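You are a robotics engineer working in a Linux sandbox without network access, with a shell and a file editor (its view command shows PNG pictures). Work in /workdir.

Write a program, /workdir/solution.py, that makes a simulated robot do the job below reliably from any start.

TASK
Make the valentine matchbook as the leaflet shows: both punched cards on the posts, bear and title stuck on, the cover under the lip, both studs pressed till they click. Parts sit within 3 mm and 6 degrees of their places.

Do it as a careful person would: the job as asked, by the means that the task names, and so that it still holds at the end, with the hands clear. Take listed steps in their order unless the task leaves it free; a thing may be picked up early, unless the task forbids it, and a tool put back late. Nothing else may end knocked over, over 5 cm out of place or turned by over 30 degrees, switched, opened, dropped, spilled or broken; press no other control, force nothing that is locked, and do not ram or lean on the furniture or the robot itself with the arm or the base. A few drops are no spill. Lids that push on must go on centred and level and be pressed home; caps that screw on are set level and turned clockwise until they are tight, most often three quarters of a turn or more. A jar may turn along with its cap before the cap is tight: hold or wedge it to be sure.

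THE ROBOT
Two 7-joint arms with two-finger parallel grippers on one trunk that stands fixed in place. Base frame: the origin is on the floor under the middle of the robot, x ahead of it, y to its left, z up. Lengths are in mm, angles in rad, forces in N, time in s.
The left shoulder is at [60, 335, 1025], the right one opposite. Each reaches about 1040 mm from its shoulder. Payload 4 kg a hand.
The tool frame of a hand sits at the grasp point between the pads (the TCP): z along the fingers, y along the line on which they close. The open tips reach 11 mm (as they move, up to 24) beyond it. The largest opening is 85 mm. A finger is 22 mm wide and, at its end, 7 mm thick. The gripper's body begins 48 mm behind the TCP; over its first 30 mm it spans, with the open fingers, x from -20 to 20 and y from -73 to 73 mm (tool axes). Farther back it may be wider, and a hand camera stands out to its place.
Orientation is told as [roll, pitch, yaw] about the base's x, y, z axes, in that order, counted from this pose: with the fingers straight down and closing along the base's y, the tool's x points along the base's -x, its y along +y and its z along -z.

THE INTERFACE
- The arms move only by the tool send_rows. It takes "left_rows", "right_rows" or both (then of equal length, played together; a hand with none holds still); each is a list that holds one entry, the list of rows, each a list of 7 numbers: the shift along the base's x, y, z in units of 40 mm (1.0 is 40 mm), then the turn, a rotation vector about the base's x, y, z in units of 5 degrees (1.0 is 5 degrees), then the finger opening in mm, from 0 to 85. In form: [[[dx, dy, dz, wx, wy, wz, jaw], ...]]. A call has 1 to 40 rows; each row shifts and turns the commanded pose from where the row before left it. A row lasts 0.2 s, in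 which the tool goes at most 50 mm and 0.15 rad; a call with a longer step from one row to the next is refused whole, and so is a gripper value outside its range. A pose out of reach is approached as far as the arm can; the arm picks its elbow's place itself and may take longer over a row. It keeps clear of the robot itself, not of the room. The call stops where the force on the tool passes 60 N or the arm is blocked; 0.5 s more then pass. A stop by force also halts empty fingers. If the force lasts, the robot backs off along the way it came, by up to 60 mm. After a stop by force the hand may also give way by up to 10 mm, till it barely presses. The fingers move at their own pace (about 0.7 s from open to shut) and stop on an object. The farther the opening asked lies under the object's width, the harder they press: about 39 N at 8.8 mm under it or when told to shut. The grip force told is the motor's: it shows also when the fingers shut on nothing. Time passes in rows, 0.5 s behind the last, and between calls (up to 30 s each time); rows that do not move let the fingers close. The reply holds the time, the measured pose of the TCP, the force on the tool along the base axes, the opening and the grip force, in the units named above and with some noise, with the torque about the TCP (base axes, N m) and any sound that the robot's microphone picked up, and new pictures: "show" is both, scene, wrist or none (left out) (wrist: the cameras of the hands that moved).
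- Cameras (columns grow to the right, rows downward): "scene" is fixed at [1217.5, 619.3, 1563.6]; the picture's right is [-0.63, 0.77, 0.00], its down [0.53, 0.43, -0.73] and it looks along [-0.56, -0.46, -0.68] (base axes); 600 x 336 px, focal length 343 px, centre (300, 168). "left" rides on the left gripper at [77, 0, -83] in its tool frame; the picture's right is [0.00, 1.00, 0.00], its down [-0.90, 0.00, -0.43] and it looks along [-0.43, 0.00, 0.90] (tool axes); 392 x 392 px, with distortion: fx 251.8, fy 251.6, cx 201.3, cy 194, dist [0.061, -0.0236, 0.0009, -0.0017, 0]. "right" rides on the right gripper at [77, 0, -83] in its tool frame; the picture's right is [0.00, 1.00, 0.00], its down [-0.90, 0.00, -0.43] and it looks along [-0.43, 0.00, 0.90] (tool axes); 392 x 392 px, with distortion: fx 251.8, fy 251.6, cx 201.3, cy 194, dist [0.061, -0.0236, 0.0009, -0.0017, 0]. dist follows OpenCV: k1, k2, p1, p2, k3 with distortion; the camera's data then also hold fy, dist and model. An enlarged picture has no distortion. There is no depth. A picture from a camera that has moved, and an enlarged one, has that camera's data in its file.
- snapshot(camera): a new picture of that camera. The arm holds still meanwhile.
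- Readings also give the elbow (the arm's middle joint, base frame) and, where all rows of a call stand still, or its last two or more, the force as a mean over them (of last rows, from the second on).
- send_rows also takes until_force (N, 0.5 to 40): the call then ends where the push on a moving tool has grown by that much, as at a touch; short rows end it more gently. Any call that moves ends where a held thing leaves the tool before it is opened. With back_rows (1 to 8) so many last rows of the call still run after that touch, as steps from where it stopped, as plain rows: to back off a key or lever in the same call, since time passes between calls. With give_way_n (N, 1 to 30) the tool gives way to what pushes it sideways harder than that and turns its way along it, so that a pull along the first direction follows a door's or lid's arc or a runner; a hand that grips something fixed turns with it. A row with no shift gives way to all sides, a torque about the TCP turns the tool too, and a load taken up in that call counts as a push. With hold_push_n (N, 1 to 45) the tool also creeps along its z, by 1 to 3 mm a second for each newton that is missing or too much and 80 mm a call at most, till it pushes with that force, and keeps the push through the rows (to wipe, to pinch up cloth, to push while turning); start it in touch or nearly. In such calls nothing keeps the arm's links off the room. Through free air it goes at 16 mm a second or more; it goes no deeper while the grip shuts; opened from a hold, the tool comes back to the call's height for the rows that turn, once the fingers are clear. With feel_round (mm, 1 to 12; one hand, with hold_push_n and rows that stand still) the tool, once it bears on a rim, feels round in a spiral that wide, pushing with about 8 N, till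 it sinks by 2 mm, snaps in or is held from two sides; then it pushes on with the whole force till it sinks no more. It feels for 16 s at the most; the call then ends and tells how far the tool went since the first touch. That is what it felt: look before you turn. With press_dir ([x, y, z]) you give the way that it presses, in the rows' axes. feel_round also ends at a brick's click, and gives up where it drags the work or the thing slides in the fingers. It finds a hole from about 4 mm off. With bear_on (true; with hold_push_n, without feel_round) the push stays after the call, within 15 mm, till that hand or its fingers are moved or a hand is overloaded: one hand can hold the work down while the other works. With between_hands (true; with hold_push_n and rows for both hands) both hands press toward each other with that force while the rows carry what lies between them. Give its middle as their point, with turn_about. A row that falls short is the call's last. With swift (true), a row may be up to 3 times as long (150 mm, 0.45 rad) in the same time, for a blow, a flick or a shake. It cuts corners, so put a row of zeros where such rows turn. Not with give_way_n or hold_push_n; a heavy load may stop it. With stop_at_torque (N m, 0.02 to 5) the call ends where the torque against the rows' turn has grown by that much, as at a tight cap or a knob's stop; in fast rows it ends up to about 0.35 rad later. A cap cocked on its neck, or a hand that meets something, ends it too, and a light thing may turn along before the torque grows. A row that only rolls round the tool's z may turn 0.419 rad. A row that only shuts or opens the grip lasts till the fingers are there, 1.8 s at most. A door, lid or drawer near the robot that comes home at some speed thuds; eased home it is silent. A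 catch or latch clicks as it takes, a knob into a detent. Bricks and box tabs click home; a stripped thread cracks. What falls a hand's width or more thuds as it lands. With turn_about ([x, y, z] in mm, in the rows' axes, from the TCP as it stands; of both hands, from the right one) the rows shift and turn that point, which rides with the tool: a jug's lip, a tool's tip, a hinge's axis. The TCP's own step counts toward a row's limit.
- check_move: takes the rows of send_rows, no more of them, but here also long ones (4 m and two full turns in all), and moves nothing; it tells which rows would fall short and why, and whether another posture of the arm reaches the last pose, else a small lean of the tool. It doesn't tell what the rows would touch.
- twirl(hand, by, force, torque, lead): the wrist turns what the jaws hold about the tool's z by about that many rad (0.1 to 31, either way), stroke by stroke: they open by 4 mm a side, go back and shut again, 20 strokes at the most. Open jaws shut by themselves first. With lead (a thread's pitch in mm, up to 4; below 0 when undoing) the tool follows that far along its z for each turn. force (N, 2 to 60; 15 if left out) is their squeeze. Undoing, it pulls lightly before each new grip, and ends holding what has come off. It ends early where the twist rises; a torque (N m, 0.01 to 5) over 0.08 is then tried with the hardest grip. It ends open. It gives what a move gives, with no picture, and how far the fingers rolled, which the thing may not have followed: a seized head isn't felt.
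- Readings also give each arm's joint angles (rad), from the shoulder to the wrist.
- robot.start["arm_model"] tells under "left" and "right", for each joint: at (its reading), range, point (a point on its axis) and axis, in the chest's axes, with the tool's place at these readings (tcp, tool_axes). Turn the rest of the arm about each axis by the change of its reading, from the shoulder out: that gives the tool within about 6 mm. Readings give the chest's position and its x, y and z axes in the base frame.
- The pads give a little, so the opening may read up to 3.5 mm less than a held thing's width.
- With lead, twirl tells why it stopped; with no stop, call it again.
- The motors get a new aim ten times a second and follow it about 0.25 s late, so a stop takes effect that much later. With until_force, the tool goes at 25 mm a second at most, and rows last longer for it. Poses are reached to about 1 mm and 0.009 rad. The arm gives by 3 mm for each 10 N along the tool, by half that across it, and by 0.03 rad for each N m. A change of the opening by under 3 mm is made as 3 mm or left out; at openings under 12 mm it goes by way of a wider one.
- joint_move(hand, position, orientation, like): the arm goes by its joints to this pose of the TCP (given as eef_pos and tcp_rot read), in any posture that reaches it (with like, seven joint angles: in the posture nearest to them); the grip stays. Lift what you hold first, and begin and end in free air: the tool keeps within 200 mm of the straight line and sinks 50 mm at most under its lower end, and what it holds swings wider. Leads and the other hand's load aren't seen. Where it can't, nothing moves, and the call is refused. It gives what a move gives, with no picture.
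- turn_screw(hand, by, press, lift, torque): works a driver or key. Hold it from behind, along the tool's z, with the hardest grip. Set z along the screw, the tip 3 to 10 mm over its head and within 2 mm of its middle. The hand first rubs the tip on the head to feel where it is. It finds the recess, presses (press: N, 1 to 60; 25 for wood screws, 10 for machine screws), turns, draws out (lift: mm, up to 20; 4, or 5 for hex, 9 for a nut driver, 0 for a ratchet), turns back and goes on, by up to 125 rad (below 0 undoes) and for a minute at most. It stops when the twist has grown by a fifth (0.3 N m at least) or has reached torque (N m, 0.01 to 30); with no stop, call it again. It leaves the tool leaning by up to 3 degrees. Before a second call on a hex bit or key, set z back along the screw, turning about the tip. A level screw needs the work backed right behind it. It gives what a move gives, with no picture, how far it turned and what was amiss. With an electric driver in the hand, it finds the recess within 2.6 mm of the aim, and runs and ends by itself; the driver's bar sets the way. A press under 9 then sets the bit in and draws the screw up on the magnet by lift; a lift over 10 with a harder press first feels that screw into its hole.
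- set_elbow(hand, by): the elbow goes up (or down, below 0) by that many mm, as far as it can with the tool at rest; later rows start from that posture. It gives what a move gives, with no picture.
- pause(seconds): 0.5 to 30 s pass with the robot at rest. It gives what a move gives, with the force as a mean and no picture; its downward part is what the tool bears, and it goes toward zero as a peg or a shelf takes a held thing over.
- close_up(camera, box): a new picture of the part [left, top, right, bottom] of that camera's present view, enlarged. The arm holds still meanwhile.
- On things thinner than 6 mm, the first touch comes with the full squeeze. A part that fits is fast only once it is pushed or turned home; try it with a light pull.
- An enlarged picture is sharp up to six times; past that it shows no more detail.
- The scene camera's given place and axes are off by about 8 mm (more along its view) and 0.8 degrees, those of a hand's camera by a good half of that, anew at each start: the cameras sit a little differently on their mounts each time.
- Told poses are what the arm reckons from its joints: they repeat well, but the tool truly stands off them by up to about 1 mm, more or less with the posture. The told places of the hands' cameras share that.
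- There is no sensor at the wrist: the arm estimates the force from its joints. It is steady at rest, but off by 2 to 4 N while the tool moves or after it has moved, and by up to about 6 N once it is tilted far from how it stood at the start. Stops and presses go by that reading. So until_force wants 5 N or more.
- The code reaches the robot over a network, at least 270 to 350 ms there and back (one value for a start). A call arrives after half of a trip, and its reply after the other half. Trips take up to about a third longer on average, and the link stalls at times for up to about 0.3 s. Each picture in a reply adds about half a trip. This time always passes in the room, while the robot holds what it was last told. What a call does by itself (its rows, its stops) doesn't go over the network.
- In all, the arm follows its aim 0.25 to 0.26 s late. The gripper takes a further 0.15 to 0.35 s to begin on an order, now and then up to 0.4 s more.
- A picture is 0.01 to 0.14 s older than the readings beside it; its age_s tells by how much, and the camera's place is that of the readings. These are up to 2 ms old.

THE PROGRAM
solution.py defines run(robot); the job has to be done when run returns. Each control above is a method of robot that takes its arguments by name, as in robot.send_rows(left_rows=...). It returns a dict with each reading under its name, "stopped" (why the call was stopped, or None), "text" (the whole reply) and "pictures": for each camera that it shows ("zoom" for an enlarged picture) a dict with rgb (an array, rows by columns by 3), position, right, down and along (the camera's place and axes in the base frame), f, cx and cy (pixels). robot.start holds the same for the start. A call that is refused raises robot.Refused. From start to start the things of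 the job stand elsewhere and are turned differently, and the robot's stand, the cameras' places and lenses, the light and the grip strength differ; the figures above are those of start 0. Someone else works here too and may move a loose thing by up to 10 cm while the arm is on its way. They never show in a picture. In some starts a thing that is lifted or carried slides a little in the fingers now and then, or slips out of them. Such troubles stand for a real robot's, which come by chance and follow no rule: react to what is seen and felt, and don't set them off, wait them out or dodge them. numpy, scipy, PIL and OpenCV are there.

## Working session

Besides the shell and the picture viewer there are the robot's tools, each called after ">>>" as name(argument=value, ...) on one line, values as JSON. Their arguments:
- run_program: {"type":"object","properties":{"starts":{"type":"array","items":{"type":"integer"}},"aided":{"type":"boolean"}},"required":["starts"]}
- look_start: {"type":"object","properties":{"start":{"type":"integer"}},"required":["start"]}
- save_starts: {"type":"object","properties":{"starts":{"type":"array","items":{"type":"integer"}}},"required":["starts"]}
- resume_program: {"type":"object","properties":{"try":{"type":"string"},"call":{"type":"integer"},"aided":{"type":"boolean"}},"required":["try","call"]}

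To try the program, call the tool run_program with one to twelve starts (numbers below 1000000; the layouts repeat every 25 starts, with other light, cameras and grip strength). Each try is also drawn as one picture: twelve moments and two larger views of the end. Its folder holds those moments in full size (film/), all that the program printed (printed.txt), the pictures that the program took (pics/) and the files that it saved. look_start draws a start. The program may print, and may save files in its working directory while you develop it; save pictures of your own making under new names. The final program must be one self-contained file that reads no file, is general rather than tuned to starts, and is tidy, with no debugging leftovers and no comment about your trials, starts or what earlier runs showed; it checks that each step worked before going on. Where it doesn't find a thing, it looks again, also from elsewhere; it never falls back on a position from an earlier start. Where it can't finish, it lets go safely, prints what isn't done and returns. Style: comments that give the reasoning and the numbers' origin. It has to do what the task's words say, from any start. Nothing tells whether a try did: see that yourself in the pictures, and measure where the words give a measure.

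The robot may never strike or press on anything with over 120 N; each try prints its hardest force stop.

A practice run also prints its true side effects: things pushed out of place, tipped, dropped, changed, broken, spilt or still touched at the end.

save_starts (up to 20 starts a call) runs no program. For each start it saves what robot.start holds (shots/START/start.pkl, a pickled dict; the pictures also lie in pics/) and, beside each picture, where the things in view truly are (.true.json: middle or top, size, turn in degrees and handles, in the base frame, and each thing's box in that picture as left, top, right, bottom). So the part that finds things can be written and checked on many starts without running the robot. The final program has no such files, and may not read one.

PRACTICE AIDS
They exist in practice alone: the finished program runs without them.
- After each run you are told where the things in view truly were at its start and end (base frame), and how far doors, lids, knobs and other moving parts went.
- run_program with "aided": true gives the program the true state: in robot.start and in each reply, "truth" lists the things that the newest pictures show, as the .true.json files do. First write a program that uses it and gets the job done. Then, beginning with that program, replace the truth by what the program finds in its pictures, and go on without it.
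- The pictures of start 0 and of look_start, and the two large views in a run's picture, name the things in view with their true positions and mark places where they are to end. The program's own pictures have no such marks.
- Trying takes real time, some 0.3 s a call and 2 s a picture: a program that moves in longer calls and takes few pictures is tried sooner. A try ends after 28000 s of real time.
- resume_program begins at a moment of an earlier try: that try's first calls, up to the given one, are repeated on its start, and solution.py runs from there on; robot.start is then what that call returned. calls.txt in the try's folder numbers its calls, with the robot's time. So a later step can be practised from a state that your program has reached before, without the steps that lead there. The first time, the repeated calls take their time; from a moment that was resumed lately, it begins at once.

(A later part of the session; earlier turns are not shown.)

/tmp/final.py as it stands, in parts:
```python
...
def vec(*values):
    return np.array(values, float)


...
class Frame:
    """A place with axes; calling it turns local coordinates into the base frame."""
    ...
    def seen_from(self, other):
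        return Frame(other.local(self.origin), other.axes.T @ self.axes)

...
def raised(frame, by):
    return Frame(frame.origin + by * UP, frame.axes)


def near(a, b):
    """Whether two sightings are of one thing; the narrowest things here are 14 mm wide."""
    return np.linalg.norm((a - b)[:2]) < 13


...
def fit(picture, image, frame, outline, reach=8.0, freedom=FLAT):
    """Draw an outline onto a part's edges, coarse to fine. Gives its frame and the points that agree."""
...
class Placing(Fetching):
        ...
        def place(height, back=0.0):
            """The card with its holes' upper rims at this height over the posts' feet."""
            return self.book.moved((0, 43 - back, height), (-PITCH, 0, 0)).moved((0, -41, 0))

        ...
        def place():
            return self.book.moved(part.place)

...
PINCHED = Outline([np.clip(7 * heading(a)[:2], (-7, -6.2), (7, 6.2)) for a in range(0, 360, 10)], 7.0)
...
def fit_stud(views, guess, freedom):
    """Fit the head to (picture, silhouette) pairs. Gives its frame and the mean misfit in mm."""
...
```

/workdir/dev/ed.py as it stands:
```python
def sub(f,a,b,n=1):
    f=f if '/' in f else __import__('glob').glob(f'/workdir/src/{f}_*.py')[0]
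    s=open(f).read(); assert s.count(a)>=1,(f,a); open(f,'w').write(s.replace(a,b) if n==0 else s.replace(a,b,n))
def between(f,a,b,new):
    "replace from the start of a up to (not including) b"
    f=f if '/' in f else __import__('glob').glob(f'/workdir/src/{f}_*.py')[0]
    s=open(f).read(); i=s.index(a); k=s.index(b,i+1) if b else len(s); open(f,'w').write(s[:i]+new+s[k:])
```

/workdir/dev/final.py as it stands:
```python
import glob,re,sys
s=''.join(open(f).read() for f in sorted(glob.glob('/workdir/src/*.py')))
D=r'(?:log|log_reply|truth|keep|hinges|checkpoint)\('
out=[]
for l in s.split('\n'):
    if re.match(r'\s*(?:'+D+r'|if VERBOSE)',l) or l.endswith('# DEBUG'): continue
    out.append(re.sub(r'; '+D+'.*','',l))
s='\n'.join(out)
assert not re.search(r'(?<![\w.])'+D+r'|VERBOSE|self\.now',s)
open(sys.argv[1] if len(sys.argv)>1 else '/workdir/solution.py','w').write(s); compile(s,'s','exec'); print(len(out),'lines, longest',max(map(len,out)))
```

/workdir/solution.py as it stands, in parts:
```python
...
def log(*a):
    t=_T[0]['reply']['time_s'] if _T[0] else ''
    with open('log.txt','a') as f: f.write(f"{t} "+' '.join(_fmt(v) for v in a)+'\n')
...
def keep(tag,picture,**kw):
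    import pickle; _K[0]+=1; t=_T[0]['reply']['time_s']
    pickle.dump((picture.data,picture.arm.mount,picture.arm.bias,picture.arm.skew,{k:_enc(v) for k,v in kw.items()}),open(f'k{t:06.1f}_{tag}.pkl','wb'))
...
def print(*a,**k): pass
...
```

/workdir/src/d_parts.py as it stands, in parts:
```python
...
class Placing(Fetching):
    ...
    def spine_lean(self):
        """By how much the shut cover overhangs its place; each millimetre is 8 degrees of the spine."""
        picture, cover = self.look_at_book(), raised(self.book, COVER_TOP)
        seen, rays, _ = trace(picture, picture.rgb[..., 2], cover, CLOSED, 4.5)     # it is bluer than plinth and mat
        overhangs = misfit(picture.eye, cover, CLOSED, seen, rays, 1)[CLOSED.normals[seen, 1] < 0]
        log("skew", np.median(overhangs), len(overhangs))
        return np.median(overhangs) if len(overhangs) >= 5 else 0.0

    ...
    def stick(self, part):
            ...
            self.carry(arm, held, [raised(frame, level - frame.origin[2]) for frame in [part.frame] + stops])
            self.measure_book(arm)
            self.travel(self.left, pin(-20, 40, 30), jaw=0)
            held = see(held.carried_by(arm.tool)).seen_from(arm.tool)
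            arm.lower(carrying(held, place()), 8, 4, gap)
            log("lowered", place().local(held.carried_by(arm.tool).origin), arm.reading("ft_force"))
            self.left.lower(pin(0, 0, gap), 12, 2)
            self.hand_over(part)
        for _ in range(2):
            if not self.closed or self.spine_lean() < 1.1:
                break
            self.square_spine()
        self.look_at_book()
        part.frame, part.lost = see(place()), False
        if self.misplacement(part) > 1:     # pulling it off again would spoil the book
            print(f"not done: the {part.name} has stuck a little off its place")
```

```bash
cd /workdir; cat src/f_studs.py
```

```text
# ---------------------------------------------------------------- studs

# A stud's frame lies in the middle of its head, z pointing away from the pin. Rims: radius and height.
HEAD = np.array([radius * heading(a) + z * UP for radius, z in ((7, -5.3), (7, 2.8), (5.2, 5.3)) for a in range(0, 360, 15)])
PIN = 11.0                                  # from the head's middle to the pin's point
# It can rest on its pin, on pin and rim, on its side, on its bevel or on its top.
RESTS = [turn(tilt * heading(a)) for tilt in (0, 43, 90, 137, 180) for a in range(0, 360, 15 if tilt % 180 else 360)]
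ROUND = np.array([heading(a)[:2] for a in range(0, 360, 15)]).T
HOLDER = Outline(box(-7, 7, -7, 7), 8.5, holes=[(0, 0, 1.75)], spacing=1)
PINCHED = Outline([np.clip(7 * heading(a)[:2], (-7, -6.2), (7, 6.2)) for a in range(0, 360, 10)], 7.0)
JAW = 22                                    # the opening in which a stud is taken or left
OVERHEAD = 36                               # at this lean the camera looks straight down on a stud in the fingers


def red_blobs(redness, pixel):
    """Patches of a stud's size, as (row, column) pairs, cut out in several ways.

    Red print that touches a stud is parted from it by a higher level, or trimmed off where it is under 5 mm wide.
    """
    for level, trim in itertools.product((0.15, 0.21, 0.27, 0.33, 0.37), (0, 2.4 / pixel)):
        red = binary_fill_holes(redness > level)        # highlights and lettering are no gaps
        _, cores, stats, _ = cv2.connectedComponentsWithStats(np.uint8(widened(~red, trim) == 0))
        for k in np.flatnonzero(stats[:, 4] * pixel ** 2 > 15):
            blob = np.argwhere(widened(cores == k, 1.5 * trim) * red)
            if (len(blob) * pixel ** 2 > 80 and np.ptp(blob, axis=0).max() * pixel < 24
                    and np.percentile(redness[tuple(blob.T)], 75) > level + 0.04):
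                yield blob


def overhang(picture, extent, stud):
    """By how many mm the head at this frame sticks out of a silhouette, in each direction."""
    return ((picture.pixels(stud(HEAD)) @ ROUND).max(0) - extent) * picture.pixel_size(stud.origin)


def silhouette(picture, point, reach, turns):
    """How far the head near a point extends in 24 directions, in pixels: the red patch that fits one of the turns best."""
    pixel, rated = picture.pixel_size(point), []
    models = np.array([overhang(picture, 0, Frame(point, axes)) for axes in turns])
    for blob in red_blobs(picture.redness(), pixel):
        extent = ((blob[:, ::-1] + 0.5) @ ROUND).max(0) + 0.35 / pixel      # its rounded edge is not quite as red
        shifts = (models - extent * pixel) @ ROUND.T / 12
        errors, distance = np.abs(models - extent * pixel - shifts @ ROUND).mean(1), np.linalg.norm(shifts[0])
        if distance < reach:
            rated.append((errors.min() + 0.02 * distance, extent))
    if not rated:
        raise Failure("no stud is to be seen where one should be")
    best = min(rating for rating, _ in rated)
    return next(extent for rating, extent in rated if rating < best + 0.15)     # in doubt, the one that is least cut


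def fit_stud(views, guess, freedom):
    """Fit the head to (picture, silhouette) pairs. Gives its frame and the mean misfit in mm."""
    def moved(c):
        return Frame(guess.origin + c[:3], turn(c[3:]) @ guess.axes)

    def errors(c):
        return np.concatenate([overhang(*view, moved(c)) for view in views])

    change = np.zeros(6)
    for weigh in (lambda r: r / 3, tamed):
        change = least_squares(lambda c: np.r_[weigh(errors(c) / 0.3), c / freedom], change, method="lm").x
    return moved(change), np.abs(errors(change)).mean()


def unlikeness(views, stud):
    """How badly the stud's turn fits: the outlines' misfit in mm without shift and swell, less a bonus for the pin.

    The outline hardly tells the head's top from its underside. The pin does, unless the head hides it.
    """
    free = np.column_stack([*ROUND, np.ones(24)])
    shape = np.eye(24) - free @ np.linalg.pinv(free)
    pin = stud(np.outer(np.linspace(6.5, 10, 8), -UP))
    brass = [np.median(np.nan_to_num(picture.sample(picture.yellowness(), pin))) for picture, _ in views
             if stud.local(picture.eye.origin)[2] < 0.42 * np.linalg.norm(stud.local(picture.eye.origin))]
    return np.mean([np.abs(shape @ overhang(*view, stud)) for view in views]) - (np.clip(max(brass), 0, 0.1) if brass else 0.05)


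def stature(axes):
    """How high the middle of a stud that is turned so lies over the ground."""
    return -(np.vstack([HEAD, -PIN * UP]) @ axes[2]).min()


def pin_at(held, axes, point):
    """The pose near these axes in which the held stud stands upright with its point there."""
    return posed(held(0, 0, -PIN), turn(np.degrees(np.cross(axes @ held.axes[:, 2], UP))) @ axes, point)


class Studs(Folds):
    """The studs lie about, standing or toppled. They are first stood in the holders, out of the hands' way."""

    def __init__(self, robot):
        super().__init__(robot)
        self.parked = {}                    # holder's place -> frame of the stud in it
        self.strays = []                    # points at which other studs were seen
        self.fastened = []                  # x of the posts that have their stud

    def obstacles(self, but):
        """What stands on the board, as boxes; a stud at `but` is left out."""
        boxes = grown(self.things()[2:], 1, 0.5)
        for point in self.strays + [stud.origin for stud in self.parked.values()]:
            x, y, z = self.board.local(point)
            if not near(point, but):
                boxes.append((x - 8, x + 8, y - 8, y + 8, z + 9, 0))
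        return boxes

    def settled(self):
        """Where the studs are that need no more looking for."""
        return [stud.origin for stud in self.parked.values()] + [self.book(x, 43, STUD_TOP - 5) for x in self.fastened]

    def survey(self, shift):
        """Look over the board and the table round it for red things of a stud's size; `shift` varies the views."""
        found = []
        for y in (shift - 190, shift + 70):
            picture = self.overview(y)
            plane, eye = self.board.moved((-15, y, -2)), picture.eye.origin
            redness = flatten(picture, picture.redness(), plane, 150, 150, 1.0)
            for blob in red_blobs(redness, 1.0):
                low = plane(*blob.mean(0) - 150, 0)
                high = low + (eye - low) * 14 / (eye - low)[2]      # on the book it lies that much higher
                on_book = np.all(np.abs(self.book.local(high)[:2]) < (35, 53))
                found.append((np.percentile(redness[tuple(blob.T)], 75), high if on_book else low))
        points = [point for strength, point in sorted(found, key=lambda entry: -entry[0]) if strength > 0.24]
        self.parked = {spot: stud for spot, stud in self.parked.items() if any(near(stud.origin, p) for p in points)}
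        self.strays = []
        for point in points:
            if not any(near(point, other) for other in self.settled() + self.strays):
                self.strays.append(point)
        log("strays", *[self.board.local(p) for p in self.strays])

    def overview(self, y):
        """A picture of the board round this y: from the front, or from the right while the left hand is on the lip."""
        view = (-90, 320, 25, -90) if self.left.busy else (-20, 360, 10, 180)
        self.make_way(self.right)
        self.travel(self.right, self.viewpoint(self.right, self.board(0, y, 0), *view, aside=25), jaw=85)
        return self.right.snapshot()

    def inspect(self, point, swings):
        """How a stud lies, from two views: from above with the hand swung by 0, from a side with it swung by 90."""
        arm, views = self.right, []
        self.make_way(arm)
        toward = -90 if self.left.busy else bearing(arm.shoulder - point)
        for swing in swings:
            self.travel(arm, self.viewpoint(arm, point, toward + swing, 160, 30, toward, aside=25), jaw=85)
            picture = arm.zoom(point, 30)
            views.append((picture, silhouette(picture, point, 20, RESTS)))
        middle = fit_stud(views, Frame(point), vec(20, 20, 20, 0.01, 0.01, 0.01))[0].origin
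        stud = min((Frame(middle, axes) for axes in RESTS), key=lambda stud: unlikeness(views, stud))
        stud, error = fit_stud(views, stud, vec(20, 20, 20, 0.01, 0.01, 10))
        if error > 0.6 or any(near(middle, other) for other in self.settled()):
            raise Failure("the red thing is not a loose stud")
        # Two views give the height to 2 mm only; the surface that it rests on gives it better.
        place = self.board.local(stud.origin) - stature(stud.axes) * UP
        levels = list(heights(self.things(), place + 5 * np.c_[ROUND.T, np.zeros(24)]))
        levels += [HOLDER_FLOOR for spot in HOLDERS if np.linalg.norm(place[:2] - spot) < 3]
        off = min(np.subtract(levels, place[2]), key=lambda off: abs(off - 1))      # its top shines, so it is seen too low
        stud = fit_stud(views[:1], raised(stud, off if abs(off - 1) < 3 else max(1, min(levels) - place[2])), vec(5, 5, 0.01, 0.01, 0.01, 5))[0]
        log("stud", self.board.local(stud.origin), stud.axes[:, 2], "error", error, "ground", place[2])
        return stud

    def stud_grips(self, stud, parking):
        """Poses in which to pinch a stud, each with the hand's lean when it puts the stud down.

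        The hand turns a stud by a quarter turn at most, as it goes from leaning 60 degrees one way to 35 the other.
        """
        def grip(yaw, lean, dip=0, depth=None, aside=0):
            depth = depth or min(4.5 if tilt < 20 else 5.5, stature(stud.axes) - 1.5)   # to the head's rim, but off the ground
            return pinch(stud.origin + aside * heading(yaw), orient(yaw, lean, yaw), 14, depth), lean - dip

        tilt, head = np.degrees(np.arccos(np.clip(stud.axes[2, 2], -1, 1))), bearing(stud.axes[:, 2])
        if tilt < 20:
            yield from (grip(yaw, lean) for lean in (OVERHEAD, 15, 50) for yaw in self.yaws())
        elif tilt < 160:
            dip, leans = (tilt, (60, 40, 20, -35, -20)) if parking else (tilt - 90, (0, 20, -20, 40, -35, 60))
            yield from (grip(head + 90 - 90 * way, lean, way * dip) for lean in leans for way in (1, -1)
                        if -36 < lean - way * dip < 61)
        elif not parking:
            yield from (grip(yaw, 60, 90) for yaw in self.yaws())
        if not parking:                     # in a tight spot any grip will do to get it out, best a square one
            yaws = sorted(head + np.arange(0, 360, 10), key=lambda yaw: abs((yaw - head + 45) % 90 - 45))
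            yield from (grip(yaw, lean, 0, depth, aside) for depth in (None, 2, 0.5) for yaw in yaws
                        for lean, aside in ((0, 0), (27, 0), (-27, 0), (40, 0), (0, 8), (0, -8)))

    def yaws(self):
        return [self.board.yaw - 90 + a for a in sorted(range(-180, 180, 15), key=abs)]

    def stud_moves(self, stud, holder):
        """Free moves (arm, grip, pose and stud's frame at the end): into a holder, else onto the open mat."""
        def fits(pose):
            return all(self.free(arm, raised(pose, up), opening, boxes, 0.5) for up, opening in ((0, 14), (0, JAW), (22, JAW)))

        boxes = self.obstacles(stud.origin)
        for (grip, lean), arm in itertools.product(self.stud_grips(stud, holder is not None), self.hands()):
            held = stud.seen_from(grip)
            height = MAT + stature(orient(0, lean) @ held.axes)
            ends = [holder(0, 0, 8)] if holder else [self.board(-68, y, height) for y in (-70, -10, 50)]
            for end, end_yaw in itertools.product(ends, self.yaws()) if fits(grip) else ():
                pose = posed(held.origin, orient(end_yaw, lean, end_yaw), end)
                lowest = self.board.local(pose(hand_balls(JAW)[:, :3]))[:, 2].min()
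                pose = raised(pose, max(0, MAT + 1.5 - lowest))
                if fits(pose) and self.apart(arm.between(grip, pose, 20), 14):
                    yield arm, grip, pose, Frame(end, pose.axes @ held.axes)

    def plan_stud(self, stud, holder):
        """A move into the holder, else one after which there is such a move, else any into the open."""
        to_the_mat = list(itertools.islice(self.stud_moves(stud, None), 60))
        for move in itertools.chain(self.stud_moves(stud, holder),
                                    (move for move in to_the_mat if any(self.stud_moves(move[3], holder))), to_the_mat):
            log("plan", move[0].side, move[0].lean_and_yaw(move[1].axes), move[0].lean_and_yaw(move[2].axes), self.board.local(move[3].origin))
            return move
        raise Failure("no hand can take the stud as it lies")

    @staticmethod
    def see_stud(picture, guess, spread, reach=8.0):
        """Correct a stud's place sideways, and a lying one's bearing. A poor outline leaves the guess as it is."""
        freedom = vec(spread, spread, 0.01, 0.01, 0.01, 5 if abs(guess.axes[2, 2]) < 0.9 else 0.01)
        stud, error = fit_stud([(picture, silhouette(picture, guess.origin, reach, [guess.axes]))], guess, freedom)
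        log("see stud", stud.origin - guess.origin, rotvec(stud.axes @ guess.axes.T), error)
        return stud if error < 0.7 else guess

    def pick_stud(self, arm, stud, grip):
        """Gives the stud's frame in the tool's."""
        self.travel(arm, raised(grip, 22), jaw=JAW, height=30)
        seen = self.see_stud(arm.zoom(stud.origin, 22), stud, 5)
        arm.lower(grip.seen_from(stud).carried_by(seen), 8, 3, 0)
        held = seen.seen_from(arm.tool)
        held.origin[1] = 0                  # the fingers bring it to the middle
        arm.seize(14.5, 0)                  # 14 mm across, 16 from top to point
        arm.shift(7 * UP, speed=4)
        return held

    def ferry(self, arm, held, goal):
        """Carry a stud slowly and as low as the things on the board allow, so that it stays near if it falls."""
        def lift(pose):
            return next((up for up in range(0, 60, 2) if clearance(raised(pose, up).seen_from(self.board), balls, boxes) > 4), 60)

        start, goal = (Frame(pose(held.origin), pose.axes) for pose in (arm.tool, goal))
        balls, boxes = np.vstack([hand_balls(14), [*held.origin, PIN]]), ROOM + self.obstacles(start.origin)
        poses = [posed(held.origin, step.axes, step.origin) for step in arm.between(start, goal, 10)]
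        lifts = maximum_filter1d([lift(pose) for pose in poses], 5)         # the arm lags by a row or two
        arm.go(*map(raised, poses, lifts), speed=12)

    def peer(self, arm, held, axes, hole):
        """Hold the stud short of a hole so that one picture shows both. Gives it and the stud's frame in the tool's."""
        pose = pin_at(held, axes, hole - 24 * heading(bearing(axes[:, 0])) + 5 * UP)
        self.ferry(arm, held, pose)
        arm.lower(pose, 3, 0)
        stud = held.carried_by(arm.tool)
        picture = arm.zoom([hole, stud.origin], 13)
        if axes[2, 0] > 0:                  # only from above does its rim show between the fingers
            rim = Frame(stud(0, 0, 2), turn(arm.tool.yaw * UP))
            # In the fingers' shadow it is darker than all around it, as well as redder.
            red, green = picture.red(), picture.rgb[..., 1]
            seen, agree = fit(picture, np.minimum(red - 1.6 * green, 0) - 0.7 * green, rim, PINCHED, 3,
                              vec(2, 0.4, 0.01, 0.01, 0.01, 0.01))
            log("held stud", seen.seen_from(rim).origin, agree.mean()); keep("peer", picture, rim=rim)
            held = Frame(stud.origin + seen.origin - rim.origin, stud.axes).seen_from(arm.tool)
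        truth(arm.robot, "press stud", cam=arm.side)
        return picture, held

    def park(self, arm, held, axes, holder):
        def depth():
            return -holder.local(held.carried_by(arm.tool)(0, 0, -PIN))[2]

        picture, held = self.peer(arm, held, axes, holder.origin)
        holder, agree = fit(picture, picture.red(), holder, HOLDER, 3.5, vec(4, 4, 1.5, 0.01, 0.01, 3))
        log("holder", holder.seen_from(self.board), agree.mean())
        if agree.mean() < 0.5:
            raise Failure("the holder is not where it should be")
        arm.lower(pin_at(held, axes, holder.origin), 4, 2.5, 1.5)
        arm.press(4, step=2.5, depth=10)
        log("in holder", depth(), arm.reading("ft_force"))
        if depth() < 2:
            arm.feel_round()
            log("felt round", depth(), arm.reading("ft_force"))
        arm.ease()
        arm.release(JAW)
        arm.shift(22 * UP, speed=6)
        truth(arm.robot, "press stud", cam=arm.side)

    def stand_up(self, point, swings):
        """Bring the stud near this point into a free holder."""
        def room(spot):
            place = self.board(*spot, 0)
            return min([60] + [np.linalg.norm(other - place) for other in self.strays if not near(other, point)]) + near(place, point)

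        spot = max((spot for spot in HOLDERS if spot not in self.parked), key=room)
        holder = self.board.moved((*spot, HOLDER_TOP))
        for _ in range(6):
            stud = self.inspect(point, swings)
            self.strays = [other for other in self.strays if not near(other, stud.origin)]
            if stud.axes[2, 2] > 0.9 and np.linalg.norm(holder.local(stud.origin)[:2]) < 4:
                self.parked[spot] = stud
                return
            arm, grip, pose, end = self.plan_stud(stud, holder)
            self.make_way(arm)
            held = self.pick_stud(arm, stud, grip)
            if near(end.origin, holder.origin):
                self.park(arm, held, pose.axes, holder)
            else:
                self.ferry(arm, held, pose)
                arm.lower(pose, 5, 0)
                arm.release(JAW)
                arm.send([], rest=5)        # let it come to rest between the fingers
                arm.shift(22 * UP, speed=6)
            point = end.origin
        raise Failure("the stud does not stay as it is put")

    def in_the_way(self, point):
        """Whether a stray stud lies where the fingers go to take a parked one or to press it in."""
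        return (np.all(np.abs(self.book.local(point)[:2]) < (45, 60))
                or any(np.linalg.norm((point - stud.origin)[:2]) < 35 for stud in self.parked.values()))

    def gather_studs(self, count):
        """See to it that so many studs stand in the holders. One is enough if it sets the left hand free."""
        failures = 0
        while failures < 8:
            before = len(self.parked)
            with self.guarded():
                self.survey((0, 0, -50, 50)[failures % 4])
                enough = self.parked and self.left.busy and (failures >= 4 or not any(map(self.in_the_way, self.strays)))
                if enough or len(self.parked) >= count:
                    return
                if self.strays:             # glare may spoil the view from above, so every other try does without
                    self.stand_up(self.strays[failures // 2 % len(self.strays)], (-90 * (failures % 2), 90))
            failures += len(self.parked) <= before
        raise GiveUp("a stud cannot be found or stood up")

    def fasten(self, x):
        """Press a stud from a holder into the post at x."""
        def point():
            return socket.local(held.carried_by(arm.tool)(0, 0, -PIN))

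        if len(self.parked) + len(self.fastened) < 2:       # one has fallen, and may lie in the way
            self.gather_studs(2 - len(self.fastened))
        arm, axes = self.right, self.book.axes @ orient(-90, OVERHEAD, -90)
        stud = self.parked.pop(min(self.parked))
        held = self.pick_stud(arm, stud, pinch(stud.origin, axes, 14, 4.5))
        drift = np.zeros(3)                 # by how much the point went astray when it missed
        for _ in range(3):
            picture, held = self.peer(arm, held, axes, self.book(x, 43, LIP_TOP))
            socket = self.see_socket(picture, x)
            lip = np.nanmedian(picture.sample(picture.redness(), plane_grid(self.book.moved((x, 37, LIP_TOP)), 4, 2, 1)))
            log("lip check", lip)
            if lip < 0.1:
                raise Failure("the red lip does not lie over the post and the cover")
            snaps = self.shared["snaps"]
            arm.lower(pin_at(held, axes, socket(-drift)), 5, 3.5, 2.5)
            log("over socket", point())
            arm.press(5, depth=16)
            log("entered", point(), arm.reading("ft_force"))
            drift += point() * (1, 1, 0)
            if point()[2] < -0.5:
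                arm.press(22)
                log("pressed", point(), arm.reading("ft_force"))
            arm.ease()
            if self.shared["snaps"] > snaps:
                self.fastened.append(x)
                arm.release(JAW)
                arm.shift(22 * UP, speed=6)
                return
            arm.shift(10 * UP, speed=3)
        raise Failure("the stud does not click into its post")
```

```bash
cd /workdir; python3 - <<'P'
import sys; sys.path.insert(0,'dev')
from ed import *
sub('d',"""        for _ in range(2):
            if not self.closed or self.spine_lean() < 1.1:
""","""        for _ in range(2):                  # a square book reads up to 1.3 mm, as the lip's folds are not exact either
            if not self.closed or self.spine_lean() < 1.8:
""")
P
grep -n "spine_lean() <" -B2 src/d_parts.py; grep -h " skew " runs/08[0-3]_start*/log.txt | cut -c1-60 | head -40; python3 dev/final.py; python3 -m pyflakes solution.py 2>&1 | head; awk 'length>130' solution.py | wc -l
```

```text
415-            self.hand_over(part)
416-        for _ in range(2):                  # a square book reads up to 1.3 mm, as the lip's folds are not exact either
417:            if not self.closed or self.spine_lean() < 1.8:
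791.4 skew 2.17 19
827.0 skew 1.56 17
864.1 skew 1.38 17
901.2 skew 1.43 17
988.0 skew 2.42 21
1023.0 skew 1.41 18
1059.7 skew 1.43 21
1094.9 skew 1.28 19
1164.7 skew 1.62 18
1201.7 skew 1.64 19
1238.6 skew 1.71 18
1275.9 skew 1.78 19
1342.4 skew 2.39 19
1387.7 skew 1.77 18
1426.3 skew 1.45 19
1461.3 skew 1.57 18
1527.9 skew 2.40 18
1566.6 skew 2.14 19
1605.4 skew 1.81 19
1640.5 skew 1.73 19
910.6 skew 3.08 23
957.5 skew 1.43 22
1043.8 skew 2.96 22
1094.0 skew 1.27 20
1186.8 skew 1.25 21
1234.4 skew 1.26 20
1316.4 skew 1.15 21
1364.1 skew 1.15 20
780.3 skew 0.29 20
783.8 skew 0.29 20
825.2 skew 2.46 22
873.7 skew 0.22 19
877.3 skew 0.26 20
915.9 skew 2.75 21
966.7 skew 0.91 18
970.2 skew 0.91 18
895.5 skew 1.10 17
771.1 skew 1.32 17
818.4 skew -0.70 19
908.5 skew 0.46 19
1807 lines, longest 144
python3.13: No module named pyflakes
3
```

```bash
cd /workdir; for d in runs/083_start*; do echo "$(basename $d) $(grep -h ' skew ' $d/log.txt | awk '{printf "%s ", $3}') $(grep DONE $d/log.txt | cut -c1-160)"; done; awk 'length>130 {print FILENAME": "FNR": "length": "$0}' solution.py; python3 - <<'P'
import ast,re
src=open('/workdir/solution.py').read()
t=ast.parse(src)
names={}
for n in ast.walk(t):
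    if isinstance(n,(ast.FunctionDef,ast.ClassDef)): names[n.name]=n.lineno
for n in t.body:
    if isinstance(n,ast.Assign):
        for x in ast.walk(n.targets[0]):
            if isinstance(x,ast.Name): names[x.id]=n.lineno
    if isinstance(n,(ast.Import,ast.ImportFrom)):
        for a in n.names: names[a.asname or a.name]=n.lineno
for k,v in names.items():
    if len(re.findall(r'\b'+k+r'\b',src))<2: print('unused',k,v)
# unused locals
for f in ast.walk(t):
    if isinstance(f,ast.FunctionDef):
        st={x.id for x in ast.walk(f) if isinstance(x,ast.Name) and isinstance(x.ctx,ast.Store)}
        ld={x.id for x in ast.walk(f) if isinstance(x,ast.Name) and isinstance(x.ctx,ast.Load)}
        args={a.arg for a in f.args.args}-{'self'}
        u=(st|args)-ld-{'_'}
        if u: print(f.name,f.lineno,u)
P
```

```text
083_start101 1.10  898.6 DONE
083_start107 1.32 -0.70  821.6 DONE
083_start108 0.46  912.1 DONE
083_start109 -0.43  772.7 DONE
083_start110 0.51  775.0 DONE
083_start111 0.08  772.3 DONE
083_start112 0.26  765.5 DONE
083_start113 0.54  769.2 DONE
083_start114 0.17  780.8 DONE
083_start115 0.60  752.3 DONE
083_start116 0.13  781.7 DONE
083_start95 0.81  872.9 DONE
solution.py: 1060: 138:             short, *path = [Frame(start.origin + step * way, start.axes) for step in np.r_[distance - 6, np.linspace(0, distance, 6)[1:]]]
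solution.py: 1537: 144:         stud = fit_stud(views[:1], raised(stud, off if abs(off - 1) < 3 else max(1, min(levels) - place[2])), vec(5, 5, 0.01, 0.01, 0.01, 5))[0]
solution.py: 1656: 134:             return min([60] + [np.linalg.norm(other - place) for other in self.strays if not near(other, point)]) + near(place, point)
unused __call__ 76
peer 1620 {'agree'}
```

```bash
cd /workdir; python3 - <<'P'
import sys; sys.path.insert(0,'dev')
from ed import *
sub('d',"""            short, *path = [Frame(start.origin + step * way, start.axes) for step in np.r_[distance - 6, np.linspace(0, distance, 6)[1:]]]
""","""            steps = distance - 6, *np.linspace(0, distance, 6)[1:]
            short, *path = [Frame(start.origin + step * way, start.axes) for step in steps]
""")
sub('f',"""        stud = fit_stud(views[:1], raised(stud, off if abs(off - 1) < 3 else max(1, min(levels) - place[2])), vec(5, 5, 0.01, 0.01, 0.01, 5))[0]
""","""        stud = raised(stud, off if abs(off - 1) < 3 else max(1, min(levels) - place[2]))
        stud = fit_stud(views[:1], stud, vec(5, 5, 0.01, 0.01, 0.01, 5))[0]
""")
sub('f',"""            place = self.board(*spot, 0)
            return min([60] + [np.linalg.norm(other - place) for other in self.strays if not near(other, point)]) + near(place, point)
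""","""            place, others = self.board(*spot, 0), [other for other in self.strays if not near(other, point)]
            return min([60] + [np.linalg.norm(other - place) for other in others]) + near(place, point)
""")
sub('f',"""            seen, agree = fit(picture, np.minimum(red - 1.6 * green, 0) - 0.7 * green, rim, PINCHED, 3,
                              vec(2, 0.4, 0.01, 0.01, 0.01, 0.01))
            log("held stud", seen.seen_from(rim).origin, agree.mean()); keep("peer", picture, rim=rim)
""","""            image = np.minimum(red - 1.6 * green, 0) - 0.7 * green
            seen = fit(picture, image, rim, PINCHED, 3, vec(2, 0.4, 0.01, 0.01, 0.01, 0.01))[0]
            log("held stud", seen.seen_from(rim).origin); keep("peer", picture, rim=rim)
""")
P
python3 dev/final.py; grep -n -i -E "start [0-9]|trial|earlier run|debug|truth|open\(|pickle|import os" solution.py; rm -rf /tmp/src_084; cp -r src /tmp/src_084; cp solution.py /tmp/final_084.py
```

```text
1809 lines, longest 130
```

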